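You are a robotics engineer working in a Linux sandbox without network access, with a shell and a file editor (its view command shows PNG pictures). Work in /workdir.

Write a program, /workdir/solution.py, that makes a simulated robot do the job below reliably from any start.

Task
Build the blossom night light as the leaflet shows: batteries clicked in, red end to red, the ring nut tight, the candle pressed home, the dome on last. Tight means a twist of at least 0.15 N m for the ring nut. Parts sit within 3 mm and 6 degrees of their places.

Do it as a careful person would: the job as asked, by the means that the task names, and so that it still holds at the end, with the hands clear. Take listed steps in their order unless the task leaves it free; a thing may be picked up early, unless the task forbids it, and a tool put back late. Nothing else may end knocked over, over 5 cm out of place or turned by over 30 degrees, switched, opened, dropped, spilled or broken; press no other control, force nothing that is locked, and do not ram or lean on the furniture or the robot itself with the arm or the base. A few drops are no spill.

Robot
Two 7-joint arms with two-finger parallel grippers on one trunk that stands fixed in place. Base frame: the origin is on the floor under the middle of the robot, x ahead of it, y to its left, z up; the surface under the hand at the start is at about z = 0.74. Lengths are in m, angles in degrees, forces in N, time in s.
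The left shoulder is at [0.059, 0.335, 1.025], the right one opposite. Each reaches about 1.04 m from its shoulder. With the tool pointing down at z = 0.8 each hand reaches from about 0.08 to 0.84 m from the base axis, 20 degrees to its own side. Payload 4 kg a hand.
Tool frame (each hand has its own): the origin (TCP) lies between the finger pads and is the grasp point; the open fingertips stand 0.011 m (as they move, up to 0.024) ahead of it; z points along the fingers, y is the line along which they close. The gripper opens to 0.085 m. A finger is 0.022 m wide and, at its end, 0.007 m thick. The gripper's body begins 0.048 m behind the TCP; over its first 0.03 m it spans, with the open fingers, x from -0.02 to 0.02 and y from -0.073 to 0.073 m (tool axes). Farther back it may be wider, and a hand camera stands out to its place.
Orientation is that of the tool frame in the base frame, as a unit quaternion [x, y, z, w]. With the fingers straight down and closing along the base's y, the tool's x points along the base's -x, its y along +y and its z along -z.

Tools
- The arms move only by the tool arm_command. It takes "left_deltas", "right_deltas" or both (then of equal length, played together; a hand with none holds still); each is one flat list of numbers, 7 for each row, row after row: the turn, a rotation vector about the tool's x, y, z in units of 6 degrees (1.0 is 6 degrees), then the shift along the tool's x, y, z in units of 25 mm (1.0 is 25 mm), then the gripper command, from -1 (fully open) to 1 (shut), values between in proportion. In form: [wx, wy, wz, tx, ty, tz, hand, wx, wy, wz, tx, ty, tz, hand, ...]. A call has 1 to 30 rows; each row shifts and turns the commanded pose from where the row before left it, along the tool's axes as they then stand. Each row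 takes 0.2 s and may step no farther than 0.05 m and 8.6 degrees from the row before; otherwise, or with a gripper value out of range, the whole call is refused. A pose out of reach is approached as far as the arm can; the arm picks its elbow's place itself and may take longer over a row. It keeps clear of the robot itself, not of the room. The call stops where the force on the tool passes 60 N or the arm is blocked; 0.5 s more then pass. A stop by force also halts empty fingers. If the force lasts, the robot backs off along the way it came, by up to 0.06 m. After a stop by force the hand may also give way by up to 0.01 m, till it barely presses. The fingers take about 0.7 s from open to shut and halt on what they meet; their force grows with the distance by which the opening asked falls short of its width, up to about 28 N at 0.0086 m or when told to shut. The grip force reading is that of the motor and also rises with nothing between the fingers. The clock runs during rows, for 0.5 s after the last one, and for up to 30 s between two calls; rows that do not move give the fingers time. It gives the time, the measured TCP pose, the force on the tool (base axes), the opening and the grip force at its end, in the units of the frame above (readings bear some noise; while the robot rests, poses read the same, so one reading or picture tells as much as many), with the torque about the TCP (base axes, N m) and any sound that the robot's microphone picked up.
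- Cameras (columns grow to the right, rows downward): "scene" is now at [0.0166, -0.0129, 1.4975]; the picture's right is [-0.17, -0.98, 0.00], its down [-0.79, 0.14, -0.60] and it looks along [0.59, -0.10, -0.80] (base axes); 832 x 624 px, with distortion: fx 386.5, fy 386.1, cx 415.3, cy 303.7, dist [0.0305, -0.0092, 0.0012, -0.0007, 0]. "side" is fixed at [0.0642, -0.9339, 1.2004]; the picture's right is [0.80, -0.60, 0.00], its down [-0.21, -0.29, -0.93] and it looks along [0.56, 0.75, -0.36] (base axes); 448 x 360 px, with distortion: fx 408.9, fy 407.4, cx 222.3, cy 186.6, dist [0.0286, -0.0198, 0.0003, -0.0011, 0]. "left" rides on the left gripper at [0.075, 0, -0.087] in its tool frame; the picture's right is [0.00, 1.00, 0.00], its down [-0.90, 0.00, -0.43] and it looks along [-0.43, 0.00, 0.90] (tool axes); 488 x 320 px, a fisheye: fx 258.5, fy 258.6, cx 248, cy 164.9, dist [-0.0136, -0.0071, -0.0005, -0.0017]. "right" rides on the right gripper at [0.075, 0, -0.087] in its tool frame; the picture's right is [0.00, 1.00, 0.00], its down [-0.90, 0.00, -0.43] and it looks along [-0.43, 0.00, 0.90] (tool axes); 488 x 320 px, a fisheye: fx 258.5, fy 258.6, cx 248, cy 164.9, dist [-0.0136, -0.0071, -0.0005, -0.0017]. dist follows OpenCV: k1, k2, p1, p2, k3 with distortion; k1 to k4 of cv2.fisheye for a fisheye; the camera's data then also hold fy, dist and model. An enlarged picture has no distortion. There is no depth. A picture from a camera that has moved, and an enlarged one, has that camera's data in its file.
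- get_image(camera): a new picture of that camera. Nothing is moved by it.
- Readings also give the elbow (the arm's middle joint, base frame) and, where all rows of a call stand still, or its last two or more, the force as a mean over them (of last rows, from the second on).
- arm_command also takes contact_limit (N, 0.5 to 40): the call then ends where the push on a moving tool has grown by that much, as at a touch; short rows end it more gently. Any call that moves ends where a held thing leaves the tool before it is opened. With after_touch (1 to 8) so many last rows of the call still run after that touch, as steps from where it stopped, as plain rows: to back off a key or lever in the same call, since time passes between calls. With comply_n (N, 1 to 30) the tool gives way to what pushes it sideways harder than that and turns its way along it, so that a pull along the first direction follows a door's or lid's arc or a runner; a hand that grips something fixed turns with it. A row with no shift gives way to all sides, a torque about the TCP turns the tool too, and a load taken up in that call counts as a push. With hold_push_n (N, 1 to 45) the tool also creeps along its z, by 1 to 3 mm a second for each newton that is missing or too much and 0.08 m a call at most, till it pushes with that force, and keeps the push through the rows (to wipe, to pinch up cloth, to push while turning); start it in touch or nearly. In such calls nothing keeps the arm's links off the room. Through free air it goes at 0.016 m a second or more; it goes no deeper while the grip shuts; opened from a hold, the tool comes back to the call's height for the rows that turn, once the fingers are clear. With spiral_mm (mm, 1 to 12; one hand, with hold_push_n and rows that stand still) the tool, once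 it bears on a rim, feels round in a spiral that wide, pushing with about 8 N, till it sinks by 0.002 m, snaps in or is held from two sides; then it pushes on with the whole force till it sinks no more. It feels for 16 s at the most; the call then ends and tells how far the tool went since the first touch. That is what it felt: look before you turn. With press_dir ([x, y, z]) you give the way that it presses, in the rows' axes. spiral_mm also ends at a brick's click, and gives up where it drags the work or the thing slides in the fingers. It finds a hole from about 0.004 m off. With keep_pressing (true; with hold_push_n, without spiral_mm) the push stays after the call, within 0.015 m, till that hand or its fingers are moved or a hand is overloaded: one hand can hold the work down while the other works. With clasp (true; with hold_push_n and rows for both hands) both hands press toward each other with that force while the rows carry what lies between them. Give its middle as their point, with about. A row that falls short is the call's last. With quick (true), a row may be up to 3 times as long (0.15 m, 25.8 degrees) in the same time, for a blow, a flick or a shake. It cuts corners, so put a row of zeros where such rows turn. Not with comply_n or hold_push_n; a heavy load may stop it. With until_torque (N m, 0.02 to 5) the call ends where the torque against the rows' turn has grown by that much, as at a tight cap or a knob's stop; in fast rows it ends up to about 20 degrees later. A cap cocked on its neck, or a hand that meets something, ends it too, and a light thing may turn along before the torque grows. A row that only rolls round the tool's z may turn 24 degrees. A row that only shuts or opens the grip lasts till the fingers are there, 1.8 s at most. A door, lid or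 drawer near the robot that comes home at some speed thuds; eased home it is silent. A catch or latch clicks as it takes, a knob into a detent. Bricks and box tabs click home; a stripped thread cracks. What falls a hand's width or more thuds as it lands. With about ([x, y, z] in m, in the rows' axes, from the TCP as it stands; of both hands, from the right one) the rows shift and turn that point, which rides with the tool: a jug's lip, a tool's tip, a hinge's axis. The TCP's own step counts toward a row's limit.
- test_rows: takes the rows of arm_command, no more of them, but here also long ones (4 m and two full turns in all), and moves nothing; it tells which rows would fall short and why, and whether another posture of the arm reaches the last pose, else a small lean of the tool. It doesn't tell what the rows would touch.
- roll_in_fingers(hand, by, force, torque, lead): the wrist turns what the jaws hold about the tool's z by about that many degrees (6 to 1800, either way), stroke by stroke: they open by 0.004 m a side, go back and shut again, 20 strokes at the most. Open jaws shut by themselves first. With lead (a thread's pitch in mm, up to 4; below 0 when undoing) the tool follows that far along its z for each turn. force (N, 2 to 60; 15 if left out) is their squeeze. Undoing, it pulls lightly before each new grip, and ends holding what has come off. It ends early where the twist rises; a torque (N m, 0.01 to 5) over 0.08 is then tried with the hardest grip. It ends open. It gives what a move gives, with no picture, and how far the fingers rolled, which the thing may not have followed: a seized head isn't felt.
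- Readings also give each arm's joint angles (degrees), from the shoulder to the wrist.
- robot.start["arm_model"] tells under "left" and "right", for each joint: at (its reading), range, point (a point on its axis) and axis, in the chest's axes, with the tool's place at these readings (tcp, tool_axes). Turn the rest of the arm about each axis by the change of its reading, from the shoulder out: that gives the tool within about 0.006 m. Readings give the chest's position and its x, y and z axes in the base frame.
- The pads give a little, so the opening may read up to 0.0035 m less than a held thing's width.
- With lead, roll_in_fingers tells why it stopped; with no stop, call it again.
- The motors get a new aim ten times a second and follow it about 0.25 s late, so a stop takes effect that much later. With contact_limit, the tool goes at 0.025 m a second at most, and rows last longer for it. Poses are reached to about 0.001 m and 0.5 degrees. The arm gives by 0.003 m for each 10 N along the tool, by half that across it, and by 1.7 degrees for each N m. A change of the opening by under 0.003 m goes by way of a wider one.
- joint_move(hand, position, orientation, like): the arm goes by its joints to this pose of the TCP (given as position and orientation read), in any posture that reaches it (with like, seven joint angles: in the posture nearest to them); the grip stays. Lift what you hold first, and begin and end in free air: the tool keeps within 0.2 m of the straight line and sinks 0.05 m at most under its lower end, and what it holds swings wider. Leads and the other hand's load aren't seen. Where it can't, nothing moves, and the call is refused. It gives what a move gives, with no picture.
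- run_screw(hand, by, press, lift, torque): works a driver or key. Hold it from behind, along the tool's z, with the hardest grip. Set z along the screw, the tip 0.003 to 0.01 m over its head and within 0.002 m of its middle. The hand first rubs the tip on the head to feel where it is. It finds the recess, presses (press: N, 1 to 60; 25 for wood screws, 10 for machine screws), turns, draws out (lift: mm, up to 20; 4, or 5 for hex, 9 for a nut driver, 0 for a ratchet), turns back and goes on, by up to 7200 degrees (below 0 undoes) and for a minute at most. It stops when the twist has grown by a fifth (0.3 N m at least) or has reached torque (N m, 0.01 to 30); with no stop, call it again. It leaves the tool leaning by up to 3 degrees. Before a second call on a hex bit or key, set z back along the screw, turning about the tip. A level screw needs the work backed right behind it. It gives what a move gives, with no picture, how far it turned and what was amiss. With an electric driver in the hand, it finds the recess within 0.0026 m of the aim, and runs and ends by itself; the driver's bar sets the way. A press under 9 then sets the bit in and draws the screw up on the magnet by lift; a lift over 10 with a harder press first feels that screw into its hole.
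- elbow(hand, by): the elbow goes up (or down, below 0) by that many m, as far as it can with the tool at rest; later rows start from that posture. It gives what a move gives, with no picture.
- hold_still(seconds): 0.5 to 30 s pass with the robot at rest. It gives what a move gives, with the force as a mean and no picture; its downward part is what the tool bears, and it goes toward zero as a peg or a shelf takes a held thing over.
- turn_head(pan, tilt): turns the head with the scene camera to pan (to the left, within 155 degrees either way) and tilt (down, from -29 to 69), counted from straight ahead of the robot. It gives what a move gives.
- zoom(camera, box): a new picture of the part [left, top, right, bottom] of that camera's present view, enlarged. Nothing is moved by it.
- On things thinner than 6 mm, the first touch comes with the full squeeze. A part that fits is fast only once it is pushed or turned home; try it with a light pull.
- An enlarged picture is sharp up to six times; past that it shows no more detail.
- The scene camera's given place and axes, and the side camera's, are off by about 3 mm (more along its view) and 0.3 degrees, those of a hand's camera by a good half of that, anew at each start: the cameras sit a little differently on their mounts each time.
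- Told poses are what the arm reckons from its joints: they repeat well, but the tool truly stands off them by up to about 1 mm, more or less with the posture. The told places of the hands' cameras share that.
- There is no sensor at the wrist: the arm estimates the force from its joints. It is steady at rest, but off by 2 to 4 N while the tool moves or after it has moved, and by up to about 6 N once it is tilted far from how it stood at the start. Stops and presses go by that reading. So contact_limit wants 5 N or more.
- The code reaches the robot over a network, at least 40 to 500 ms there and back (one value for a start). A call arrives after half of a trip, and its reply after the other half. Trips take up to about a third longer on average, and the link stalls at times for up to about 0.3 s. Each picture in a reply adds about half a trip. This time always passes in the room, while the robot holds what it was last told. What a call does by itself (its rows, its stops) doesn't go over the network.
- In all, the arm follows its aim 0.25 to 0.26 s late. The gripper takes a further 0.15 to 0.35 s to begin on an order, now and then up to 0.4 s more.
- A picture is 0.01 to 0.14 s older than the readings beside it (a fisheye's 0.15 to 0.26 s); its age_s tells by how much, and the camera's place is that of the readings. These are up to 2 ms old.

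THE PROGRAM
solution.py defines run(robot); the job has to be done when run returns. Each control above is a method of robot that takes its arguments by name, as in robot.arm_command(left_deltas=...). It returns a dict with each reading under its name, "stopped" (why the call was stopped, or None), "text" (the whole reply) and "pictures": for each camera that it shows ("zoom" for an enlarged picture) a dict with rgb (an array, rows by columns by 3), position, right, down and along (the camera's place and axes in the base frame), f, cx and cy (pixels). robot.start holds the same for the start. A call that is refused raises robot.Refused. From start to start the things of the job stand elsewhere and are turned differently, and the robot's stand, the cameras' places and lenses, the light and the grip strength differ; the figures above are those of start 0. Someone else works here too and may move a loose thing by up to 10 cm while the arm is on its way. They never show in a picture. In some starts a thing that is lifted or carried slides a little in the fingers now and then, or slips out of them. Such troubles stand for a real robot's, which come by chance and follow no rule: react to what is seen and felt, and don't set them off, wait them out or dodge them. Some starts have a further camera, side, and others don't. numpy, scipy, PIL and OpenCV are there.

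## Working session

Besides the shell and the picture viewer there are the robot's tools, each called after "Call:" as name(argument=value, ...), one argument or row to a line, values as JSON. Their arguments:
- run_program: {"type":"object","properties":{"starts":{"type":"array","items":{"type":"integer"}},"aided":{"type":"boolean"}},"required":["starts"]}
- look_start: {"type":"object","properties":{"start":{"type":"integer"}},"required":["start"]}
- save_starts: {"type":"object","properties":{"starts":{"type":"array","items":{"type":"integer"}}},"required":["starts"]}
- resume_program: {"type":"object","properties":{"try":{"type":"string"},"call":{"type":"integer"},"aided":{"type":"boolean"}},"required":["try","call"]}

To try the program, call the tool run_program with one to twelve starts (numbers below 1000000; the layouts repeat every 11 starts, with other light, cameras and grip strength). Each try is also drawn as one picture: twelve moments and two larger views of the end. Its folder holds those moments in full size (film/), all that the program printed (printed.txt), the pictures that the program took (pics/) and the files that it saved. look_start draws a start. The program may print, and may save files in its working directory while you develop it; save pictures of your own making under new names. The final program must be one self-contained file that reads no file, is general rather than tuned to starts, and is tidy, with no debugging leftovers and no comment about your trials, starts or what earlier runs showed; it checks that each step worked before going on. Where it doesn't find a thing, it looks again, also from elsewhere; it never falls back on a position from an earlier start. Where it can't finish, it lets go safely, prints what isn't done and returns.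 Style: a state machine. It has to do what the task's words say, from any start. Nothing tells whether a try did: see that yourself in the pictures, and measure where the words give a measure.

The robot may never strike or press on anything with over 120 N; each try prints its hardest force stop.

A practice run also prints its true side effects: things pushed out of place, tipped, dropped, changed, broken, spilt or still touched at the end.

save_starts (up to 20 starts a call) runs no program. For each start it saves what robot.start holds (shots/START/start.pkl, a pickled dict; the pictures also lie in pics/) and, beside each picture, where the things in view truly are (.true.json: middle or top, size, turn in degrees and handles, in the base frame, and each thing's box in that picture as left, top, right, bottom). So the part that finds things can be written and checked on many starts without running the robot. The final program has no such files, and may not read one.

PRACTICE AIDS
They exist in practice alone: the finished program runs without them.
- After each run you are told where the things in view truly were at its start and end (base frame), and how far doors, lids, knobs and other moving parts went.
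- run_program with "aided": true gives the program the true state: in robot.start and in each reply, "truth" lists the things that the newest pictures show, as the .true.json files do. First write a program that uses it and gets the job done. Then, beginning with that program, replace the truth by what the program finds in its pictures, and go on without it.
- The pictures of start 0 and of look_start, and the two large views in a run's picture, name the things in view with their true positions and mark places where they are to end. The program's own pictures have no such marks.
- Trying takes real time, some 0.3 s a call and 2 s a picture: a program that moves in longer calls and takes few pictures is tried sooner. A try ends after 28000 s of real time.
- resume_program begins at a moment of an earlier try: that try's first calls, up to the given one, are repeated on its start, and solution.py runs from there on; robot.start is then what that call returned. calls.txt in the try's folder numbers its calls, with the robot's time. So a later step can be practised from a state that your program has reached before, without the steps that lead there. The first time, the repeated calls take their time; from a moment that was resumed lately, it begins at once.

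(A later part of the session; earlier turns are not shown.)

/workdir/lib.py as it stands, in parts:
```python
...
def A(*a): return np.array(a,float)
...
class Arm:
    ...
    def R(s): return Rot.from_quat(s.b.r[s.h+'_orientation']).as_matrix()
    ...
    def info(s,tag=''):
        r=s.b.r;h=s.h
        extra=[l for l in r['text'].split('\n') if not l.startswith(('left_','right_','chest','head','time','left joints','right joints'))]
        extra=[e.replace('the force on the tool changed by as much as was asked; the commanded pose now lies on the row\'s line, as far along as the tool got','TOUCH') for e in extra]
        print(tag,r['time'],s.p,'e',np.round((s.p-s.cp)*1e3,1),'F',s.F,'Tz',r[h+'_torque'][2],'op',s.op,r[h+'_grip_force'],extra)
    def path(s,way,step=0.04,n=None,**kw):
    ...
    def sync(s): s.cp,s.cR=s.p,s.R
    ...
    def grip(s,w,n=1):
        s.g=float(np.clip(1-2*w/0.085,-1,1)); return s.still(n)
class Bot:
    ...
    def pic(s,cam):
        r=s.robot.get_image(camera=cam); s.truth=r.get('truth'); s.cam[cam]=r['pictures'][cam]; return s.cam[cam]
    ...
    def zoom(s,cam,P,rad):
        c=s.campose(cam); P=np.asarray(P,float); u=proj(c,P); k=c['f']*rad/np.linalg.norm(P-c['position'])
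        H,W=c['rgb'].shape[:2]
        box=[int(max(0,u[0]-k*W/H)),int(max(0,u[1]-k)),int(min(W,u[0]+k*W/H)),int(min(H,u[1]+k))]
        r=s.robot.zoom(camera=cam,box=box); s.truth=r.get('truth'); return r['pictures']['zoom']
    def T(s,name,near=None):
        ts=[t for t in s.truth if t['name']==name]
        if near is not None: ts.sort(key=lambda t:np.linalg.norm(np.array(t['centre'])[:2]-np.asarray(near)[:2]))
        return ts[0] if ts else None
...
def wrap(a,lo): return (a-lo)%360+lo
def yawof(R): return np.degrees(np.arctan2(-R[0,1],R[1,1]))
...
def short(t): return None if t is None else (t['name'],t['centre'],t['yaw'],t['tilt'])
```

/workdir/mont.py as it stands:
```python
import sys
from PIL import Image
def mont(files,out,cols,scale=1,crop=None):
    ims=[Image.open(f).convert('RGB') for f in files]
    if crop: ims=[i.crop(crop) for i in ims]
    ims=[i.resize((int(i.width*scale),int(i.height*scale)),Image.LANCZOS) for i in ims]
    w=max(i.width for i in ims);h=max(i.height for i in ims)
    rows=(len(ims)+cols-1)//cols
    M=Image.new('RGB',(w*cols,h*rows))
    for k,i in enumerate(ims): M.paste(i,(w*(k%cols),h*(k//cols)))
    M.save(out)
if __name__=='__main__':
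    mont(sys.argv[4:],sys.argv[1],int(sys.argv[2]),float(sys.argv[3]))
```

Call:
run_program(
  starts=[0,1,2,3,4,5,6,7,8,9,10],
  aided=true,
)

```text
start 0: the program ran to its end; ended at 8 s after 10 calls; force stops 0; side effects: none; picture: runs/010_start0/film.png
truly, at the start (base frame, m): lamp base middle [0.643, -0.197, 0.772], turned -91.0 degrees; deck middle [0.467, -0.4, 0.751], turned 83.0 degrees; leaf pick middle [0.363, 0.161, 0.762], turned -103.0 degrees; blossom pick middle [0.628, 0.257, 0.766], turned 108.0 degrees; leaf pick middle [0.776, 0.053, 0.762], turned -121.0 degrees; blossom pick middle [0.717, 0.017, 0.751], turned -122.0 degrees; leaf pick middle [0.466, -0.228, 0.762], turned 78.0 degrees; blossom pick middle [0.476, -0.149, 0.766], turned -148.0 degrees; leaf pick middle [0.664, 0.086, 0.77], turned -91.0 degrees; blossom pick middle [0.48, 0.257, 0.766], turned 114.0 degrees; dome middle [0.655, -0.491, 0.817], turned -95.0 degrees; battery middle [0.45, -0.065, 0.747], turned -19.0 degrees; battery middle [0.388, 0.077, 0.747], turned -126.0 degrees; ring nut middle [0.729, 0.112, 0.745], turned 120.0 degrees; electric candle middle [0.517, 0.121, 0.791], turned 89.0 degrees; cell rest middle [0.516, 0.031, 0.75], turned -91.0 degrees
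truly, at the end (base frame, m): lamp base middle [0.643, -0.197, 0.772], turned -91.0 degrees; deck middle [0.467, -0.4, 0.751], turned 83.0 degrees; leaf pick middle [0.363, 0.161, 0.762], turned -103.0 degrees; blossom pick middle [0.628, 0.257, 0.766], turned 108.0 degrees; leaf pick middle [0.776, 0.053, 0.762], turned -121.0 degrees; blossom pick middle [0.717, 0.017, 0.751], turned -122.0 degrees; leaf pick middle [0.466, -0.228, 0.762], turned 78.0 degrees; blossom pick middle [0.476, -0.149, 0.766], turned -148.0 degrees; leaf pick middle [0.664, 0.086, 0.77], turned -91.0 degrees; blossom pick middle [0.48, 0.257, 0.766], turned 114.0 degrees; dome middle [0.655, -0.491, 0.817], turned -95.0 degrees; battery middle [0.45, -0.065, 0.747], turned -19.0 degrees; battery middle [0.388, 0.077, 0.747], turned -126.0 degrees; ring nut middle [0.729, 0.112, 0.745], turned 120.0 degrees; electric candle middle [0.517, 0.121, 0.791], turned 89.0 degrees

start 1: the program crashed; ended at 0 s after 1 calls; force stops 0; side effects: none; picture: runs/010_start1/film.png
truly, at the start (base frame, m): lamp base middle [0.582, -0.044, 0.772], turned -88.0 degrees; deck middle [0.47, -0.293, 0.751], turned 163.0 degrees; leaf pick middle [0.773, 0.285, 0.762], turned 170.0 degrees; blossom pick middle [0.616, 0.1, 0.774], turned 43.0 degrees; leaf pick middle [0.719, 0.045, 0.762], turned -7.0 degrees; blossom pick middle [0.438, 0.367, 0.766], turned 118.0 degrees; leaf pick middle [0.723, -0.133, 0.762], turned 28.0 degrees; blossom pick middle [0.827, 0.226, 0.766], turned 166.0 degrees; leaf pick middle [0.684, 0.227, 0.77], turned -90.0 degrees; blossom pick middle [0.627, 0.4, 0.766], turned 102.0 degrees; dome middle [0.694, -0.363, 0.817], turned -84.0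 degrees; battery middle [0.406, 0.07, 0.747], turned -144.0 degrees; battery middle [0.379, 0.283, 0.747], turned -5.0 degrees; ring nut middle [0.515, 0.173, 0.751], turned -29.0 degrees; electric candle middle [0.515, 0.285, 0.791], turned 90.0 degrees; night light leaflet middle [0.87, -0.05, 0.873], turned -90.0 degrees
truly, at the end (base frame, m): lamp base middle [0.582, -0.044, 0.772], turned -88.0 degrees; deck middle [0.47, -0.293, 0.751], turned 163.0 degrees; leaf pick middle [0.773, 0.285, 0.762], turned 170.0 degrees; blossom pick middle [0.616, 0.1, 0.774], turned 43.0 degrees; leaf pick middle [0.719, 0.045, 0.762], turned -7.0 degrees; blossom pick middle [0.438, 0.367, 0.766], turned 118.0 degrees; leaf pick middle [0.723, -0.133, 0.762], turned 28.0 degrees; blossom pick middle [0.827, 0.226, 0.766], turned 166.0 degrees; leaf pick middle [0.684, 0.227, 0.77], turned -90.0 degrees; blossom pick middle [0.627, 0.4, 0.766], turned 102.0 degrees; dome middle [0.694, -0.363, 0.817], turned -84.0 degrees; battery middle [0.406, 0.07, 0.747], turned -144.0 degrees; battery middle [0.379, 0.283, 0.747], turned -5.0 degrees; ring nut middle [0.515, 0.173, 0.751], turned -29.0 degrees; electric candle middle [0.515, 0.285, 0.791], turned 90.0 degrees; night light leaflet middle [0.87, -0.05, 0.873], turned -90.0 degrees
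Traceback (most recent call last):
  File "solution.py", line 108, in run
    b.r=robot.arm_command(left_deltas=rows(L,[0.3,0.55,1.05],10),right_deltas=rows(R,[0.3,-0.6,1.05],10))
        ~~~~~~~~~~~~~~~~~^^^^^^^^^^^^^^^^^^^^^^^^^^^^^^^^^^^^^^^^^^^^^^^^^^^^^^^^^^^^^^^^^^^^^^^^^^^^^^^^
Refused: row 1 steps farther than a row can; nothing moved

start 2: the program ran to its end; ended at 7 s after 10 calls; force stops 0; side effects: none; picture: runs/010_start2/film.png
truly, at the start (base frame, m): lamp base middle [0.575, -0.2, 0.772], turned -90.0 degrees; deck middle [0.54, -0.413, 0.751], turned -85.0 degrees; leaf pick middle [0.814, 0.156, 0.762], turned 165.0 degrees; blossom pick middle [0.597, 0.237, 0.766], turned -19.0 degrees; leaf pick middle [0.718, -0.047, 0.762], turned -176.0 degrees; blossom pick middle [0.473, 0.249, 0.766], turned -137.0 degrees; leaf pick middle [0.421, -0.1, 0.762], turned 155.0 degrees; blossom pick middle [0.326, -0.117, 0.766], turned 74.0 degrees; leaf pick middle [0.736, 0.241, 0.762], turned -8.0 degrees; blossom pick middle [0.564, 0.039, 0.753], turned -167.0 degrees; dome middle [0.72, -0.508, 0.817], turned -80.0 degrees; battery middle [0.42, 0.111, 0.747], turned -24.0 degrees; battery middle [0.425, -0.213, 0.747], turned 38.0 degrees; ring nut middle [0.406, 0.065, 0.745], turned -174.0 degrees; electric candle middle [0.515, 0.135, 0.791], turned 90.0 degrees; cell rest middle [0.515, 0.045, 0.75], turned -90.0 degrees
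truly, at the end (base frame, m): lamp base middle [0.575, -0.2, 0.772], turned -90.0 degrees; deck middle [0.54, -0.413, 0.751], turned -85.0 degrees; leaf pick middle [0.814, 0.156, 0.762], turned 165.0 degrees; blossom pick middle [0.597, 0.237, 0.766], turned -19.0 degrees; leaf pick middle [0.718, -0.047, 0.762], turned -176.0 degrees; blossom pick middle [0.473, 0.249, 0.766], turned -137.0 degrees; leaf pick middle [0.421, -0.1, 0.762], turned 155.0 degrees; blossom pick middle [0.326, -0.117, 0.766], turned 74.0 degrees; leaf pick middle [0.736, 0.241, 0.762], turned -8.0 degrees; blossom pick middle [0.564, 0.039, 0.753], turned -167.0 degrees; dome middle [0.72, -0.508, 0.817], turned -80.0 degrees; battery middle [0.42, 0.111, 0.747], turned -24.0 degrees; battery middle [0.425, -0.213, 0.747], turned 38.0 degrees; ring nut middle [0.406, 0.065, 0.745], turned -174.0 degrees; electric candle middle [0.515, 0.135, 0.791], turned 90.0 degrees

start 3: the program ran to its end; ended at 6 s after 10 calls; force stops 0; side effects: none; picture: runs/010_start3/film.png
truly, at the start (base frame, m): lamp base middle [0.644, -0.202, 0.772], turned -86.0 degrees; deck middle [0.524, -0.431, 0.751], turned 63.0 degrees; leaf pick middle [0.748, 0.24, 0.762], turned 59.0 degrees; blossom pick middle [0.677, 0.215, 0.766], turned 166.0 degrees; leaf pick middle [0.83, 0.059, 0.762], turned -18.0 degrees; blossom pick middle [0.403, 0.128, 0.766], turned -173.0 degrees; leaf pick middle [0.496, -0.142, 0.762], turned -4.0 degrees; blossom pick middle [0.717, -0.345, 0.766], turned -33.0 degrees; leaf pick middle [0.424, -0.101, 0.762], turned 97.0 degrees; blossom pick middle [0.436, -0.215, 0.766], turned -79.0 degrees; dome middle [0.745, -0.475, 0.817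], turned -90.0 degrees; battery middle [0.783, -0.006, 0.747], turned -163.0 degrees; battery middle [0.626, 0.242, 0.747], turned 3.0 degrees; ring nut middle [0.559, 0.207, 0.745], turned -130.0 degrees; electric candle middle [0.565, 0.135, 0.791], turned 90.0 degrees; cell rest middle [0.565, 0.045, 0.75], turned -90.0 degrees
truly, at the end (base frame, m): lamp base middle [0.644, -0.202, 0.772], turned -86.0 degrees; deck middle [0.524, -0.431, 0.751], turned 63.0 degrees; leaf pick middle [0.748, 0.24, 0.762], turned 59.0 degrees; blossom pick middle [0.677, 0.215, 0.766], turned 166.0 degrees; leaf pick middle [0.83, 0.059, 0.762], turned -18.0 degrees; blossom pick middle [0.403, 0.128, 0.766], turned -173.0 degrees; leaf pick middle [0.496, -0.142, 0.762], turned -4.0 degrees; blossom pick middle [0.717, -0.345, 0.766], turned -33.0 degrees; leaf pick middle [0.424, -0.101, 0.762], turned 97.0 degrees; blossom pick middle [0.436, -0.215, 0.766], turned -79.0 degrees; dome middle [0.745, -0.475, 0.817], turned -90.0 degrees; battery middle [0.783, -0.006, 0.747], turned -163.0 degrees; battery middle [0.626, 0.242, 0.747], turned 3.0 degrees; ring nut middle [0.559, 0.207, 0.745], turned -130.0 degrees; electric candle middle [0.565, 0.135, 0.791], turned 90.0 degrees

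start 4: the program ran to its end; ended at 10 s after 10 calls; force stops 0; side effects: none; picture: runs/010_start4/film.png
truly, at the start (base frame, m): lamp base middle [0.575, -0.2, 0.772], turned -90.0 degrees; deck middle [0.449, -0.403, 0.751], turned -171.0 degrees; leaf pick middle [0.779, 0.203, 0.762], turned 18.0 degrees; blossom pick middle [0.755, 0.121, 0.766], turned 43.0 degrees; leaf pick middle [0.616, 0.013, 0.77], turned -90.0 degrees; blossom pick middle [0.595, 0.229, 0.766], turned -61.0 degrees; leaf pick middle [0.437, -0.126, 0.762], turned 162.0 degrees; blossom pick middle [0.719, -0.157, 0.766], turned -148.0 degrees; leaf pick middle [0.702, -0.258, 0.762], turned 81.0 degrees; blossom pick middle [0.416, 0.169, 0.766], turned 49.0 degrees; dome middle [0.682, -0.453, 0.817], turned -98.0 degrees; battery middle [0.409, 0.026, 0.747], turned 15.0 degrees; battery middle [0.847, 0.043, 0.747], turned 108.0 degrees; ring nut middle [0.375, -0.183, 0.745], turned 156.0 degrees; electric candle middle [0.536, 0.141, 0.791], turned 88.0 degrees; cell rest middle [0.533, 0.051, 0.75], turned -92.0 degrees
truly, at the end (base frame, m): lamp base middle [0.575, -0.2, 0.772], turned -90.0 degrees; deck middle [0.449, -0.403, 0.751], turned -171.0 degrees; leaf pick middle [0.779, 0.203, 0.762], turned 18.0 degrees; blossom pick middle [0.755, 0.121, 0.766], turned 43.0 degrees; leaf pick middle [0.616, 0.013, 0.77], turned -90.0 degrees; blossom pick middle [0.595, 0.229, 0.766], turned -61.0 degrees; leaf pick middle [0.437, -0.126, 0.762], turned 162.0 degrees; blossom pick middle [0.719, -0.157, 0.766], turned -148.0 degrees; leaf pick middle [0.702, -0.258, 0.762], turned 81.0 degrees; blossom pick middle [0.416, 0.169, 0.766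], turned 49.0 degrees; dome middle [0.682, -0.453, 0.817], turned -98.0 degrees; battery middle [0.409, 0.026, 0.747], turned 15.0 degrees; battery middle [0.847, 0.043, 0.747], turned 108.0 degrees; ring nut middle [0.375, -0.183, 0.745], turned 156.0 degrees; electric candle middle [0.536, 0.141, 0.791], turned 88.0 degrees

start 5: the program ran to its end; ended at 8 s after 10 calls; force stops 0; side effects: none; picture: runs/010_start5/film.png
truly, at the start (base frame, m): lamp base middle [0.582, -0.102, 0.772], turned -90.0 degrees; deck middle [0.472, -0.342, 0.751], turned 54.0 degrees; leaf pick middle [0.734, 0.159, 0.762], turned 48.0 degrees; blossom pick middle [0.554, 0.335, 0.766], turned 5.0 degrees; leaf pick middle [0.416, 0.073, 0.762], turned 28.0 degrees; blossom pick middle [0.783, 0.219, 0.766], turned 90.0 degrees; leaf pick middle [0.737, 0.008, 0.762], turned 94.0 degrees; blossom pick middle [0.727, -0.119, 0.766], turned -126.0 degrees; leaf pick middle [0.365, 0.337, 0.762], turned -16.0 degrees; blossom pick middle [0.639, 0.268, 0.751], turned 79.0 degrees; dome middle [0.693, -0.41, 0.817], turned -97.0 degrees; battery middle [0.842, 0.296, 0.747], turned -56.0 degrees; battery middle [0.414, 0.262, 0.747], turned -40.0 degrees; ring nut middle [0.423, 0.185, 0.745], turned -161.0 degrees; electric candle middle [0.515, 0.235, 0.791], turned 90.0 degrees; cell rest middle [0.515, 0.145, 0.75], turned -90.0 degrees
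truly, at the end (base frame, m): lamp base middle [0.582, -0.102, 0.772], turned -90.0 degrees; deck middle [0.472, -0.342, 0.751], turned 54.0 degrees; leaf pick middle [0.734, 0.159, 0.762], turned 48.0 degrees; blossom pick middle [0.554, 0.335, 0.766], turned 5.0 degrees; leaf pick middle [0.416, 0.073, 0.762], turned 28.0 degrees; blossom pick middle [0.783, 0.219, 0.766], turned 90.0 degrees; leaf pick middle [0.737, 0.008, 0.762], turned 94.0 degrees; blossom pick middle [0.727, -0.119, 0.766], turned -126.0 degrees; leaf pick middle [0.365, 0.337, 0.762], turned -16.0 degrees; blossom pick middle [0.639, 0.268, 0.751], turned 79.0 degrees; dome middle [0.693, -0.41, 0.817], turned -97.0 degrees; battery middle [0.842, 0.296, 0.747], turned -56.0 degrees; battery middle [0.414, 0.262, 0.747], turned -40.0 degrees; ring nut middle [0.423, 0.185, 0.745], turned -161.0 degrees; electric candle middle [0.515, 0.235, 0.791], turned 90.0 degrees

start 6: the program crashed; ended at 0 s after 1 calls; force stops 0; side effects: none; picture: runs/010_start6/film.png
truly, at the start (base frame, m): lamp base middle [0.617, -0.096, 0.772], turned -91.0 degrees; deck middle [0.537, -0.389, 0.751], turned -72.0 degrees; leaf pick middle [0.638, 0.211, 0.762], turned -135.0 degrees; blossom pick middle [0.767, 0.294, 0.766], turned 146.0 degrees; leaf pick middle [0.481, -0.057, 0.762], turned 13.0 degrees; blossom pick middle [0.751, -0.018, 0.766], turned -31.0 degrees; leaf pick middle [0.777, 0.163, 0.762], turned -85.0 degrees; blossom pick middle [0.843, 0.17, 0.766], turned 39.0 degrees; leaf pick middle [0.695, -0.231, 0.762], turned -49.0 degrees; blossom pick middle [0.423, 0.117, 0.766], turned 147.0 degrees; dome middle [0.737, -0.364, 0.817], turned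 -87.0 degrees; battery middle [0.54, 0.037, 0.753], turned 64.0 degrees; battery middle [0.584, 0.327, 0.747], turned 105.0 degrees; ring nut middle [0.475, 0.297, 0.745], turned 153.0 degrees; electric candle middle [0.559, 0.226, 0.791], turned 90.0 degrees; cell rest middle [0.559, 0.136, 0.75], turned -90.0 degrees
truly, at the end (base frame, m): lamp base middle [0.617, -0.096, 0.772], turned -91.0 degrees; deck middle [0.537, -0.389, 0.751], turned -72.0 degrees; leaf pick middle [0.638, 0.211, 0.762], turned -135.0 degrees; blossom pick middle [0.767, 0.294, 0.766], turned 146.0 degrees; leaf pick middle [0.481, -0.057, 0.762], turned 13.0 degrees; blossom pick middle [0.751, -0.018, 0.766], turned -31.0 degrees; leaf pick middle [0.777, 0.163, 0.762], turned -85.0 degrees; blossom pick middle [0.843, 0.17, 0.766], turned 39.0 degrees; leaf pick middle [0.695, -0.231, 0.762], turned -49.0 degrees; blossom pick middle [0.423, 0.117, 0.766], turned 147.0 degrees; dome middle [0.737, -0.364, 0.817], turned -87.0 degrees; battery middle [0.54, 0.037, 0.753], turned 64.0 degrees; battery middle [0.584, 0.327, 0.747], turned 105.0 degrees; ring nut middle [0.475, 0.297, 0.745], turned 153.0 degrees; electric candle middle [0.559, 0.226, 0.791], turned 90.0 degrees; cell rest middle [0.559, 0.136, 0.75], turned -90.0 degrees
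Traceback (most recent call last):
  File "solution.py", line 108, in run
    b.r=robot.arm_command(left_deltas=rows(L,[0.3,0.55,1.05],10),right_deltas=rows(R,[0.3,-0.6,1.05],10))
        ~~~~~~~~~~~~~~~~~^^^^^^^^^^^^^^^^^^^^^^^^^^^^^^^^^^^^^^^^^^^^^^^^^^^^^^^^^^^^^^^^^^^^^^^^^^^^^^^^
Refused: row 1 steps farther than a row can; nothing moved

start 7: the program ran to its end; ended at 7 s after 10 calls; force stops 0; side effects: none; picture: runs/010_start7/film.png
truly, at the start (base frame, m): lamp base middle [0.576, -0.187, 0.772], turned -93.0 degrees; deck middle [0.487, -0.429, 0.751], turned 4.0 degrees; leaf pick middle [0.502, 0.204, 0.762], turned 139.0 degrees; blossom pick middle [0.716, -0.055, 0.766], turned -57.0 degrees; leaf pick middle [0.596, 0.261, 0.762], turned 29.0 degrees; blossom pick middle [0.727, -0.212, 0.766], turned -127.0 degrees; leaf pick middle [0.732, -0.346, 0.762], turned 82.0 degrees; blossom pick middle [0.421, 0.017, 0.766], turned -142.0 degrees; leaf pick middle [0.337, 0.148, 0.762], turned -162.0 degrees; blossom pick middle [0.678, 0.194, 0.766], turned 118.0 degrees; dome middle [0.693, -0.513, 0.817], turned -89.0 degrees; battery middle [0.852, 0.066, 0.747], turned -22.0 degrees; battery middle [0.794, 0.085, 0.747], turned -153.0 degrees; ring nut middle [0.403, -0.293, 0.745], turned -176.0 degrees; electric candle middle [0.515, 0.135, 0.791], turned 90.0 degrees; cell rest middle [0.515, 0.045, 0.75], turned -90.0 degrees
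truly, at the end (base frame, m): lamp base middle [0.576, -0.187, 0.772], turned -93.0 degrees; deck middle [0.487, -0.429, 0.751], turned 4.0 degrees; leaf pick middle [0.502, 0.204, 0.762], turned 139.0 degrees; blossom pick middle [0.716, -0.055, 0.766], turned -57.0 degrees; leaf pick middle [0.596, 0.261, 0.762], turned 29.0 degrees; blossom pick middle [0.727, -0.212, 0.766], turned -127.0 degrees; leaf pick middle [0.732, -0.346, 0.762], turned 82.0 degrees; blossom pick middle [0.421, 0.017, 0.766], turned -142.0 degrees; leaf pick middle [0.337, 0.148, 0.762], turned -162.0 degrees; blossom pick middle [0.678, 0.194, 0.766], turned 118.0 degrees; dome middle [0.693, -0.513, 0.817], turned -89.0 degrees; battery middle [0.852, 0.066, 0.747], turned -22.0 degrees; battery middle [0.794, 0.085, 0.747], turned -153.0 degrees; ring nut middle [0.403, -0.293, 0.745], turned -176.0 degrees; electric candle middle [0.515, 0.135, 0.791], turned 90.0 degrees

start 8: the program ran to its end; ended at 7 s after 10 calls; force stops 0; side effects: none; picture: runs/010_start8/film.png
truly, at the start (base frame, m): lamp base middle [0.625, -0.1, 0.772], turned -90.0 degrees; deck middle [0.507, -0.336, 0.751], turned -159.0 degrees; leaf pick middle [0.664, 0.359, 0.762], turned 38.0 degrees; blossom pick middle [0.753, 0.244, 0.766], turned -20.0 degrees; leaf pick middle [0.451, -0.093, 0.762], turned 19.0 degrees; blossom pick middle [0.761, -0.037, 0.766], turned 28.0 degrees; leaf pick middle [0.716, -0.23, 0.762], turned -89.0 degrees; blossom pick middle [0.665, 0.051, 0.774], turned -87.0 degrees; leaf pick middle [0.559, 0.322, 0.762], turned -58.0 degrees; blossom pick middle [0.424, 0.191, 0.766], turned -105.0 degrees; dome middle [0.736, -0.376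, 0.817], turned -90.0 degrees; battery middle [0.476, 0.299, 0.747], turned 130.0 degrees; battery middle [0.489, 0.086, 0.747], turned -50.0 degrees; ring nut middle [0.816, 0.171, 0.745], turned 171.0 degrees; electric candle middle [0.567, 0.221, 0.791], turned 89.0 degrees; cell rest middle [0.566, 0.131, 0.75], turned -91.0 degrees
truly, at the end (base frame, m): lamp base middle [0.625, -0.1, 0.772], turned -90.0 degrees; deck middle [0.507, -0.336, 0.751], turned -159.0 degrees; leaf pick middle [0.664, 0.359, 0.762], turned 38.0 degrees; blossom pick middle [0.753, 0.244, 0.766], turned -20.0 degrees; leaf pick middle [0.451, -0.093, 0.762], turned 19.0 degrees; blossom pick middle [0.761, -0.037, 0.766], turned 28.0 degrees; leaf pick middle [0.716, -0.23, 0.762], turned -89.0 degrees; blossom pick middle [0.665, 0.051, 0.774], turned -87.0 degrees; leaf pick middle [0.559, 0.322, 0.762], turned -58.0 degrees; blossom pick middle [0.424, 0.191, 0.766], turned -105.0 degrees; dome middle [0.736, -0.376, 0.817], turned -90.0 degrees; battery middle [0.476, 0.299, 0.747], turned 130.0 degrees; battery middle [0.489, 0.086, 0.747], turned -50.0 degrees; ring nut middle [0.816, 0.171, 0.745], turned 171.0 degrees; electric candle middle [0.567, 0.221, 0.791], turned 89.0 degrees

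start 9: the program ran to its end; ended at 8 s after 10 calls; force stops 0; side effects: none; picture: runs/010_start9/film.png
truly, at the start (base frame, m): lamp base middle [0.695, -0.136, 0.772], turned -3.0 degrees; deck middle [0.45, -0.207, 0.751], turned 81.0 degrees; leaf pick middle [0.828, 0.128, 0.762], turned -76.0 degrees; blossom pick middle [0.923, 0.203, 0.766], turned 140.0 degrees; leaf pick middle [0.693, 0.289, 0.762], turned -115.0 degrees; blossom pick middle [0.594, 0.331, 0.766], turned 103.0 degrees; leaf pick middle [0.433, 0.192, 0.762], turned 150.0 degrees; blossom pick middle [0.44, 0.087, 0.766], turned 96.0 degrees; leaf pick middle [0.785, 0.192, 0.762], turned 116.0 degrees; blossom pick middle [0.461, -0.062, 0.766], turned -83.0 degrees; dome middle [0.65, -0.461, 0.817], turned 0.0 degrees; battery middle [0.578, 0.09, 0.753], turned -163.0 degrees; battery middle [0.607, 0.252, 0.747], turned -116.0 degrees; ring nut middle [0.556, -0.079, 0.745], turned -162.0 degrees; electric candle middle [0.584, 0.184, 0.791], turned 84.0 degrees; cell rest middle [0.575, 0.094, 0.75], turned -96.0 degrees
truly, at the end (base frame, m): lamp base middle [0.695, -0.136, 0.772], turned -3.0 degrees; deck middle [0.45, -0.207, 0.751], turned 81.0 degrees; leaf pick middle [0.828, 0.128, 0.762], turned -76.0 degrees; blossom pick middle [0.923, 0.203, 0.766], turned 140.0 degrees; leaf pick middle [0.693, 0.289, 0.762], turned -115.0 degrees; blossom pick middle [0.594, 0.331, 0.766], turned 103.0 degrees; leaf pick middle [0.433, 0.192, 0.762], turned 150.0 degrees; blossom pick middle [0.44, 0.087, 0.766], turned 96.0 degrees; leaf pick middle [0.785, 0.192, 0.762], turned 116.0 degrees; blossom pick middle [0.461, -0.062, 0.766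], turned -83.0 degrees; dome middle [0.65, -0.461, 0.817], turned 0.0 degrees; battery middle [0.578, 0.09, 0.753], turned -163.0 degrees; battery middle [0.607, 0.252, 0.747], turned -116.0 degrees; ring nut middle [0.556, -0.079, 0.745], turned -162.0 degrees; electric candle middle [0.584, 0.184, 0.791], turned 84.0 degrees

start 10: the program ran to its end; ended at 6 s after 10 calls; force stops 0; side effects: none; picture: runs/010_start10/film.png
truly, at the start (base frame, m): lamp base middle [0.593, -0.131, 0.772], turned -88.0 degrees; deck middle [0.451, -0.379, 0.751], turned 154.0 degrees; leaf pick middle [0.668, 0.331, 0.762], turned -4.0 degrees; blossom pick middle [0.522, 0.298, 0.766], turned 83.0 degrees; leaf pick middle [0.713, 0.261, 0.749], turned 118.0 degrees; blossom pick middle [0.731, -0.07, 0.766], turned 11.0 degrees; leaf pick middle [0.668, -0.289, 0.762], turned 67.0 degrees; blossom pick middle [0.603, -0.266, 0.766], turned 86.0 degrees; leaf pick middle [0.426, 0.225, 0.762], turned -155.0 degrees; blossom pick middle [0.607, 0.154, 0.774], turned -91.0 degrees; dome middle [0.766, -0.413, 0.817], turned -93.0 degrees; battery middle [0.764, 0.331, 0.747], turned 136.0 degrees; battery middle [0.883, 0.236, 0.747], turned 35.0 degrees; ring nut middle [0.395, 0.087, 0.745], turned -66.0 degrees; electric candle middle [0.515, 0.235, 0.791], turned 90.0 degrees; cell rest middle [0.515, 0.145, 0.75], turned -90.0 degrees
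truly, at the end (base frame, m): lamp base middle [0.593, -0.131, 0.772], turned -88.0 degrees; deck middle [0.451, -0.379, 0.751], turned 154.0 degrees; leaf pick middle [0.668, 0.331, 0.762], turned -4.0 degrees; blossom pick middle [0.522, 0.298, 0.766], turned 83.0 degrees; leaf pick middle [0.713, 0.261, 0.749], turned 118.0 degrees; blossom pick middle [0.731, -0.07, 0.766], turned 11.0 degrees; leaf pick middle [0.668, -0.289, 0.762], turned 67.0 degrees; blossom pick middle [0.603, -0.266, 0.766], turned 86.0 degrees; leaf pick middle [0.426, 0.225, 0.762], turned -155.0 degrees; blossom pick middle [0.607, 0.154, 0.774], turned -91.0 degrees; dome middle [0.766, -0.413, 0.817], turned -93.0 degrees; battery middle [0.764, 0.331, 0.747], turned 136.0 degrees; battery middle [0.883, 0.236, 0.747], turned 35.0 degrees; ring nut middle [0.395, 0.087, 0.745], turned -66.0 degrees; electric candle middle [0.515, 0.235, 0.791], turned 90.0 degrees
```

```bash
cd /workdir; ls -d runs/*; stat -c '%y %n' runs/*/calls.txt | tail -11; ls runs/010*/ runs/010*/pics | grep -v json
```

```text
runs/002_start7
runs/003_start7
runs/004_start7
runs/005_start2
runs/006_start2
runs/007_start2
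runs/008_start2
runs/009_start2
runs/010_start0
runs/010_start1
runs/010_start10
runs/010_start2
runs/010_start3
runs/010_start4
runs/010_start5
runs/010_start6
runs/010_start7
runs/010_start8
runs/010_start9
1970-01-01 00:00:00.000000000 +0000 runs/008_start2/calls.txt
1970-01-01 00:00:00.000000000 +0000 runs/009_start2/calls.txt
1970-01-01 00:00:00.000000000 +0000 runs/010_start0/calls.txt
1970-01-01 00:00:00.000000000 +0000 runs/010_start10/calls.txt
1970-01-01 00:00:00.000000000 +0000 runs/010_start2/calls.txt
1970-01-01 00:00:00.000000000 +0000 runs/010_start3/calls.txt
1970-01-01 00:00:00.000000000 +0000 runs/010_start4/calls.txt
1970-01-01 00:00:00.000000000 +0000 runs/010_start5/calls.txt
1970-01-01 00:00:00.000000000 +0000 runs/010_start7/calls.txt
1970-01-01 00:00:00.000000000 +0000 runs/010_start8/calls.txt
1970-01-01 00:00:00.000000000 +0000 runs/010_start9/calls.txt
runs/010_start0/:
calls.txt
film
film.png
pics
printed.txt
solution.py

runs/010_start0/pics:
000_left.png
000_right.png
000_scene.png
000_side.png
004_scene.png
005_zoom.png
006_zoom.png
007_zoom.png
008_zoom.png
009_zoom.png
010_zoom.png
011_zoom.png

runs/010_start1/:
film
film.png
pics
printed.txt
solution.py

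runs/010_start1/pics:
000_left.png
000_right.png
000_scene.png
000_side.png

runs/010_start10/:
calls.txt
film
film.png
pics
printed.txt
solution.py

runs/010_start10/pics:
000_left.png
000_right.png
000_scene.png
000_side.png
003_scene.png
004_zoom.png
005_zoom.png
006_zoom.png
007_zoom.png
008_zoom.png
009_zoom.png
010_zoom.png

runs/010_start2/:
calls.txt
film
film.png
pics
printed.txt
solution.py

runs/010_start2/pics:
000_left.png
000_right.png
000_scene.png
000_side.png
004_scene.png
005_zoom.png
006_zoom.png
007_zoom.png
008_zoom.png
009_zoom.png
010_zoom.png
011_zoom.png

runs/010_start3/:
calls.txt
film
film.png
pics
printed.txt
solution.py

runs/010_start3/pics:
000_left.png
000_right.png
000_scene.png
000_side.png
004_scene.png
005_zoom.png
006_zoom.png
007_zoom.png
008_zoom.png
009_zoom.png
010_zoom.png
011_zoom.png

runs/010_start4/:
calls.txt
film
film.png
pics
printed.txt
solution.py

runs/010_start4/pics:
000_left.png
000_right.png
000_scene.png
000_side.png
004_scene.png
005_zoom.png
006_zoom.png
007_zoom.png
008_zoom.png
009_zoom.png
010_zoom.png
011_zoom.png

runs/010_start5/:
calls.txt
film
film.png
pics
printed.txt
solution.py

runs/010_start5/pics:
000_left.png
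000_right.png
000_scene.png
000_side.png
003_scene.png
004_zoom.png
005_zoom.png
006_zoom.png
007_zoom.png
008_zoom.png
009_zoom.png
010_zoom.png

runs/010_start6/:
film
film.png
pics
printed.txt
solution.py

runs/010_start6/pics:
000_left.png
000_right.png
000_scene.png
000_side.png

runs/010_start7/:
calls.txt
film
film.png
pics
printed.txt
solution.py

runs/010_start7/pics:
000_left.png
000_right.png
000_scene.png
000_side.png
004_scene.png
005_zoom.png
006_zoom.png
007_zoom.png
008_zoom.png
009_zoom.png
010_zoom.png
011_zoom.png

runs/010_start8/:
calls.txt
film
film.png
pics
printed.txt
solution.py

runs/010_start8/pics:
000_left.png
000_right.png
000_scene.png
000_side.png
004_scene.png
005_zoom.png
006_zoom.png
007_zoom.png
008_zoom.png
009_zoom.png
010_zoom.png
011_zoom.png

runs/010_start9/:
calls.txt
film
film.png
pics
printed.txt
solution.py

runs/010_start9/pics:
000_left.png
000_right.png
000_scene.png
000_side.png
004_scene.png
005_zoom.png
006_zoom.png
007_zoom.png
008_zoom.png
009_zoom.png
010_zoom.png
011_zoom.png
```

```bash
cd /workdir
python3 - <<'E'
from mont import mont
import glob
fs=[sorted(glob.glob(f'runs/010_start{s}/pics/*zoom.png'))[-1] for s in (0,2,3,4,5,7,8,9,10)]
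mont(fs,'v/a.png',3,0.6)
E
cat > e5.py <<'E'
def run(robot):
    b=Bot(robot);L,R=b.L,b.R
    R.g=1-2*0.047/0.085
    b.pic('right'); t=b.T('lamp base'); B=A(*t['centre'][:2],0); print(b.r['right_joint angles'],yawof(R.R))
    def rep(tag):
        R.info(tag); T={t['name']:t for t in b.r.get('truth',[])}; print('    ',short(T.get('ring nut')),short(T.get('lamp base')))
    def roll(d,n=None,**kw):
        n=n or int(np.ceil(abs(d)/22)); b.r=robot.arm_command(right_deltas=[0,0,d/n/6,0,0,0,R.g]*n,**kw); R.sync()
    y=wrap(yawof(R.R),-330)
    roll(y+30); rep('back')
    R.grip(0); rep('grip')
    roll(130,until_torque=0.1); rep('fast')
    for k in range(9):
        roll(14,n=3); rep('step')
    R.grip(0.047); rep('open')
E
cat lib.py e5.py > solution.py
```

```text
(no output)
```

Call:
resume_program(
  try="runs/009_start2",
  call=42,
  aided=true,
)

```text
start 2: the program ran to its end; ended at 157 s after 14 calls; force stops 0; side effects: none; picture: runs/011_start2/film.png
truly, at the start (base frame, m): lamp base middle [0.575, -0.2, 0.772], turned -90.0 degrees; deck middle [0.54, -0.413, 0.751], turned -85.0 degrees; leaf pick middle [0.814, 0.156, 0.762], turned 165.0 degrees; blossom pick middle [0.597, 0.237, 0.766], turned -19.0 degrees; leaf pick middle [0.718, -0.047, 0.762], turned -176.0 degrees; blossom pick middle [0.473, 0.249, 0.766], turned -137.0 degrees; leaf pick middle [0.421, -0.1, 0.762], turned 155.0 degrees; blossom pick middle [0.326, -0.117, 0.766], turned 74.0 degrees; leaf pick middle [0.736, 0.241, 0.762], turned -8.0 degrees; blossom pick middle [0.564, 0.039, 0.753], turned -167.0 degrees; dome middle [0.72, -0.508, 0.817], turned -80.0 degrees; battery middle [0.42, 0.111, 0.747], turned -24.0 degrees; battery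 middle [0.425, -0.213, 0.747], turned 38.0 degrees; ring nut middle [0.406, 0.065, 0.745], turned -174.0 degrees; electric candle middle [0.515, 0.135, 0.791], turned 90.0 degrees; cell rest middle [0.515, 0.045, 0.75], turned -90.0 degrees
truly, at the end (base frame, m): lamp base middle [0.568, -0.195, 0.772], turned -92.0 degrees; deck middle [0.569, -0.196, 0.781], turned -91.0 degrees; leaf pick middle [0.814, 0.156, 0.762], turned 165.0 degrees; blossom pick middle [0.597, 0.237, 0.766], turned -19.0 degrees; leaf pick middle [0.718, -0.047, 0.762], turned -176.0 degrees; blossom pick middle [0.473, 0.249, 0.766], turned -137.0 degrees; leaf pick middle [0.421, -0.1, 0.762], turned 155.0 degrees; blossom pick middle [0.326, -0.117, 0.766], turned 74.0 degrees; leaf pick middle [0.736, 0.241, 0.762], turned -8.0 degrees; blossom pick middle [0.564, 0.039, 0.753], turned -167.0 degrees; dome middle [0.72, -0.508, 0.817], turned -80.0 degrees; battery middle [0.569, -0.159, 0.762], turned 88.0 degrees; battery middle [0.567, -0.231, 0.761], turned -92.0 degrees; ring nut middle [0.568, -0.195, 0.799], turned 11.0 degrees; electric candle middle [0.515, 0.135, 0.791], turned 90.0 degrees; cell rest middle [0.515, 0.045, 0.75], turned -90.0 degrees
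reach, approached as far as the arm can: row 1 (row 1: joint 7 at its end (1 is at the shoulder); short by 0.001 m and 5.0 degrees)']
     ('ring nut', [0.571, -0.199, 0.799], 11.0, 0) ('lamp base', [0.571, -0.199, 0.772], -91.0, 0)
step 150.8 [ 0.5717 -0.1991  0.8194] e [0. 0. 0.] F [ 4.1 -4.8  3.4] Tz 0.08 op 0.0308 23.8 ['right hand out of reach, approached as far as the arm can: row 1 (row 1: joint 7 at its end (1 is at the shoulder); short by 0.001 m and 5.0 degrees)']
     ('ring nut', [0.571, -0.199, 0.799], 11.0, 0) ('lamp base', [0.571, -0.199, 0.772], -91.0, 0)
step 151.6 [ 0.5707 -0.198   0.8193] e [0. 0. 0.] F [ 3.3 -5.2  3.3] Tz 0.07 op 0.0308 23.7 ['right hand out of reach, approached as far as the arm can: row 1 (row 1: joint 7 at its end (1 is at the shoulder); short by 0.001 m and 5.0 degrees)']
     ('ring nut', [0.57, -0.198, 0.799], 11.0, 0) ('lamp base', [0.57, -0.198, 0.772], -91.0, 0)
step 152.3 [ 0.5696 -0.1971  0.8191] e [0. 0. 0.] F [ 3.4 -4.7  3.3] Tz 0.15 op 0.0308 23.5 ['right hand out of reach, approached as far as the arm can: row 1 (row 1: joint 7 at its end (1 is at the shoulder); short by 0.001 m and 5.0 degrees)']
     ('ring nut', [0.569, -0.197, 0.799], 11.0, 0) ('lamp base', [0.569, -0.197, 0.772], -92.0, 0)
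step 153.1 [ 0.5695 -0.1971  0.8191] e [0. 0. 0.] F [ 5.4 -5.8  4.7] Tz 0.22 op 0.0308 24.0 ['right hand out of reach, approached as far as the arm can: row 1 (row 1: joint 7 at its end (1 is at the shoulder); short by 0.001 m and 5.0 degrees)']
     ('ring nut', [0.569, -0.197, 0.799], 11.0, 0) ('lamp base', [0.569, -0.197, 0.772], -92.0, 0)
step 153.9 [ 0.5676 -0.1953  0.8187] e [0. 0. 0.] F [ 3.6 -5.9  4.1] Tz 0.14 op 0.0308 23.7 ['right hand out of reach, approached as far as the arm can: row 1 (row 1: joint 7 at its end (1 is at the shoulder); short by 0.001 m and 5.0 degrees)']
     ('ring nut', [0.568, -0.195, 0.799], 11.0, 0) ('lamp base', [0.568, -0.195, 0.772], -92.0, 0)
step 154.7 [ 0.5676 -0.1953  0.8187] e [0. 0. 0.] F [ 5.5 -6.6  4.3] Tz 0.18 op 0.0308 23.9 ['right hand out of reach, approached as far as the arm can: row 1 (row 1: joint 7 at its end (1 is at the shoulder); short by 0.001 m and 5.0 degrees)']
     ('ring nut', [0.568, -0.195, 0.799], 11.0, 0) ('lamp base', [0.568, -0.195, 0.772], -92.0, 0)
open 156.5 [ 0.5676 -0.1953  0.8186] e [ 0.   0.  -0.1] F [ 0.3 -2.6 -1. ] Tz 0.23 op 0.0472 0.0 []
     ('ring nut', [0.568, -0.195, 0.799], 11.0, 0) ('lamp base', [0.568, -0.195, 0.772], -92.0, 0)
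```

View /workdir/v/a.png

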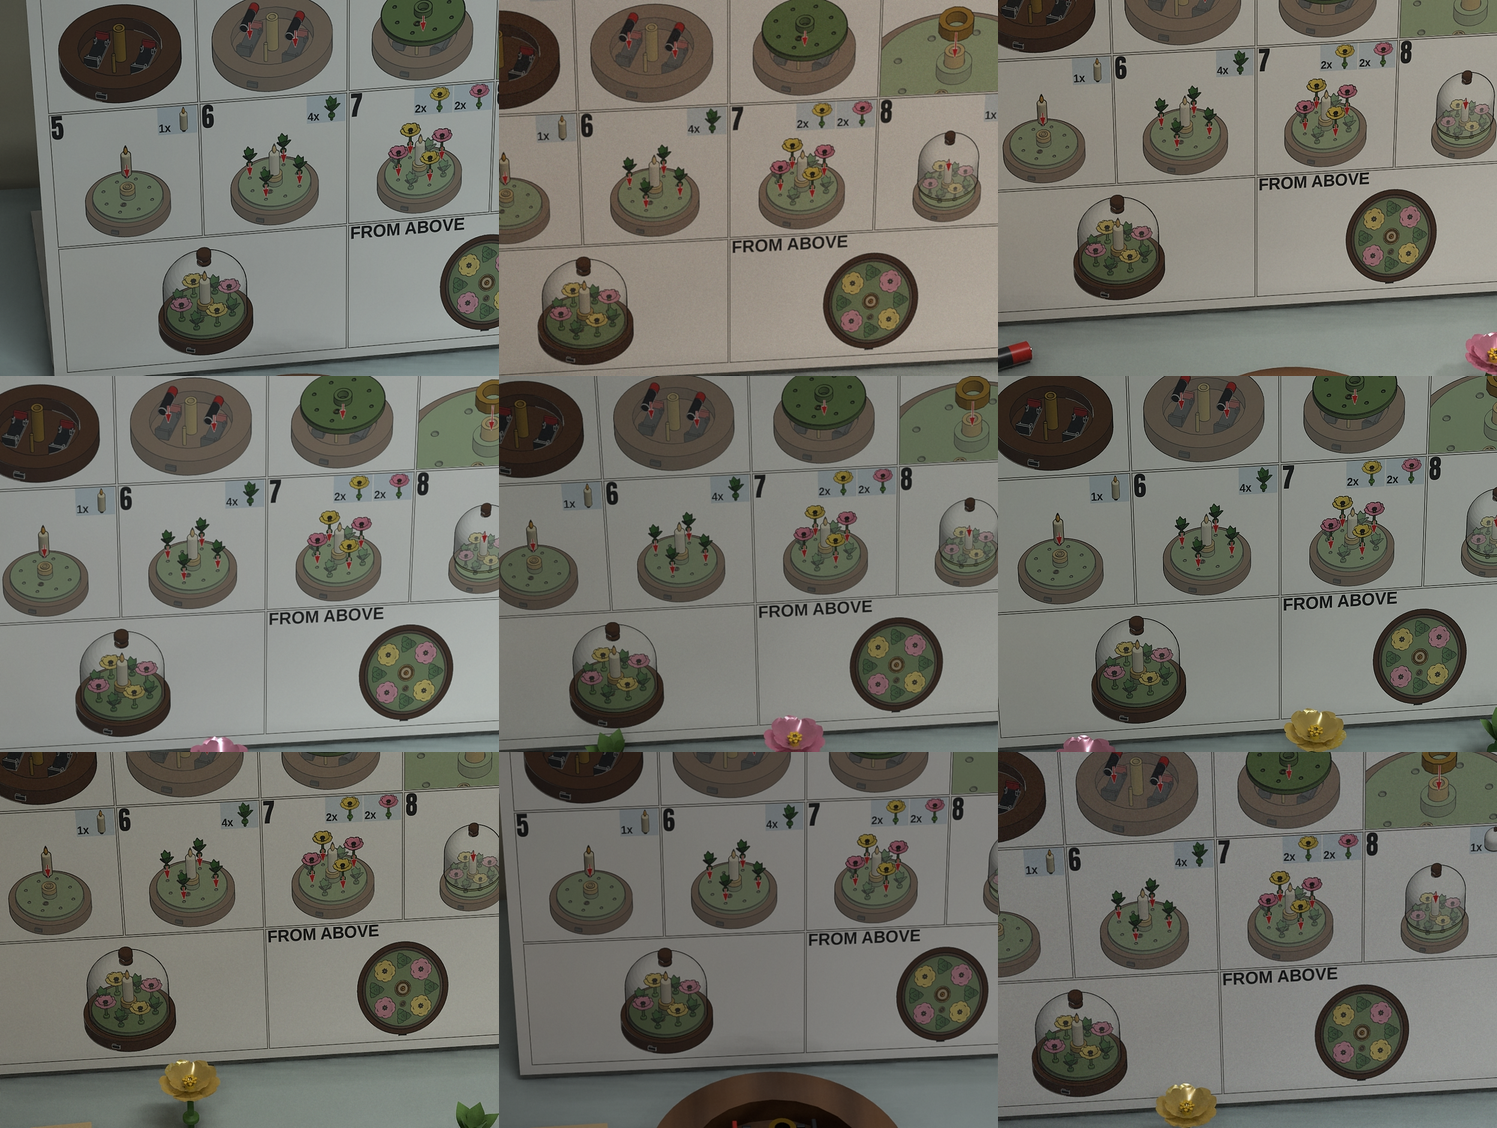

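```bash
cd /workdir; d=$(ls -d runs/* | tail -1); echo $d; cat $d/printed.txt | cut -c1-220 | head -10; tail -3 $d/calls.txt
```

```text
runs/011_start2
[37.8, 48.6, 41.8, 87.7, -36.1, 57.5, -166.5] -0.5736376501934358
back 145.0 [ 0.5751 -0.2     0.8201] e [0. 0. 0.] F [ 1.2 -0.4 -0.6] Tz 0.21 op 0.0472 0.0 []
     ('ring nut', [0.574, -0.201, 0.799], 14.0, 0) ('lamp base', [0.574, -0.201, 0.772], -91.0, 0)
grip 146.2 [ 0.5746 -0.2011  0.8197] e [-0.5 -1.1 -0.4] F [ 1.  -1.3  0. ] Tz 0.13 op 0.0308 23.7 []
     ('ring nut', [0.574, -0.201, 0.799], 14.0, 0) ('lamp base', [0.574, -0.201, 0.772], -91.0, 0)
fast 147.1 [ 0.5744 -0.2031  0.8194] e [0. 0. 0.] F [ 0.6 -4.7 -0.7] Tz 0.08 op 0.0308 23.6 ['right hand out of reach, approached as far as the arm can: row 1 (row 1: joint 7 at its end (1 is at the shoulder); short by 0
     ('ring nut', [0.574, -0.202, 0.799], 13.0, 0) ('lamp base', [0.574, -0.202, 0.772], -91.0, 0)
step 148.4 [ 0.5726 -0.2002  0.8195] e [0. 0. 0.] F [ 1.  -4.2  1.7] Tz 0.14 op 0.0308 23.8 ['right hand out of reach, approached as far as the arm can: row 2 (row 2: joint 7 at its end (1 is at the shoulder); short by 0
     ('ring nut', [0.572, -0.199, 0.799], 10.0, 0) ('lamp base', [0.572, -0.199, 0.772], -91.0, 0)
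step 149.2 [ 0.5726 -0.2002  0.8195] e [0. 0. 0.] F [ 2.8 -5.5  1.4] Tz 0.15 op 0.0308 23.7 ['right hand out of reach, approached as far as the arm can: row 1 (row 1: joint 7 at its end (1 is at the shoulder); short by 0
54 153.9 s arm_command
55 154.7 s arm_command
56 156.5 s arm_command
```

```bash
cd /workdir
python3 - <<'E'
s=open('lib.py').read()
s=s.replace("        print(tag,r['time']","        extra=[e[:150] for e in extra]\n        print(tag,r['time']")
open('lib.py','w').write(s)
s=open('e5.py').read()
s=s.replace("roll(y+30); rep('back')","roll(-300); rep('back'); print(b.r['right_joint angles'])")
s=s.replace("    roll(130,until_torque=0.1); rep('fast')","    roll(140,until_torque=0.12); rep('fast')")
s=s.replace("R.info(tag); T={t['name']:t for t in b.r.get('truth',[])}; print('    ',short(T.get('ring nut')),short(T.get('lamp base')))","T={t['name']:t for t in b.r.get('truth',[])}; R.info(tag+' tool %.1f nut %s %s base %s'%(yawof(R.R),T['ring nut']['yaw'],T['ring nut']['centre'][2],T['lamp base']['yaw']))")
s=s.replace("range(9)","range(12)").replace("roll(14,n=3)","roll(11,n=2)")
open('e5.py','w').write(s)
E
cat lib.py e5.py > solution.py
```

```text
(no output)
```

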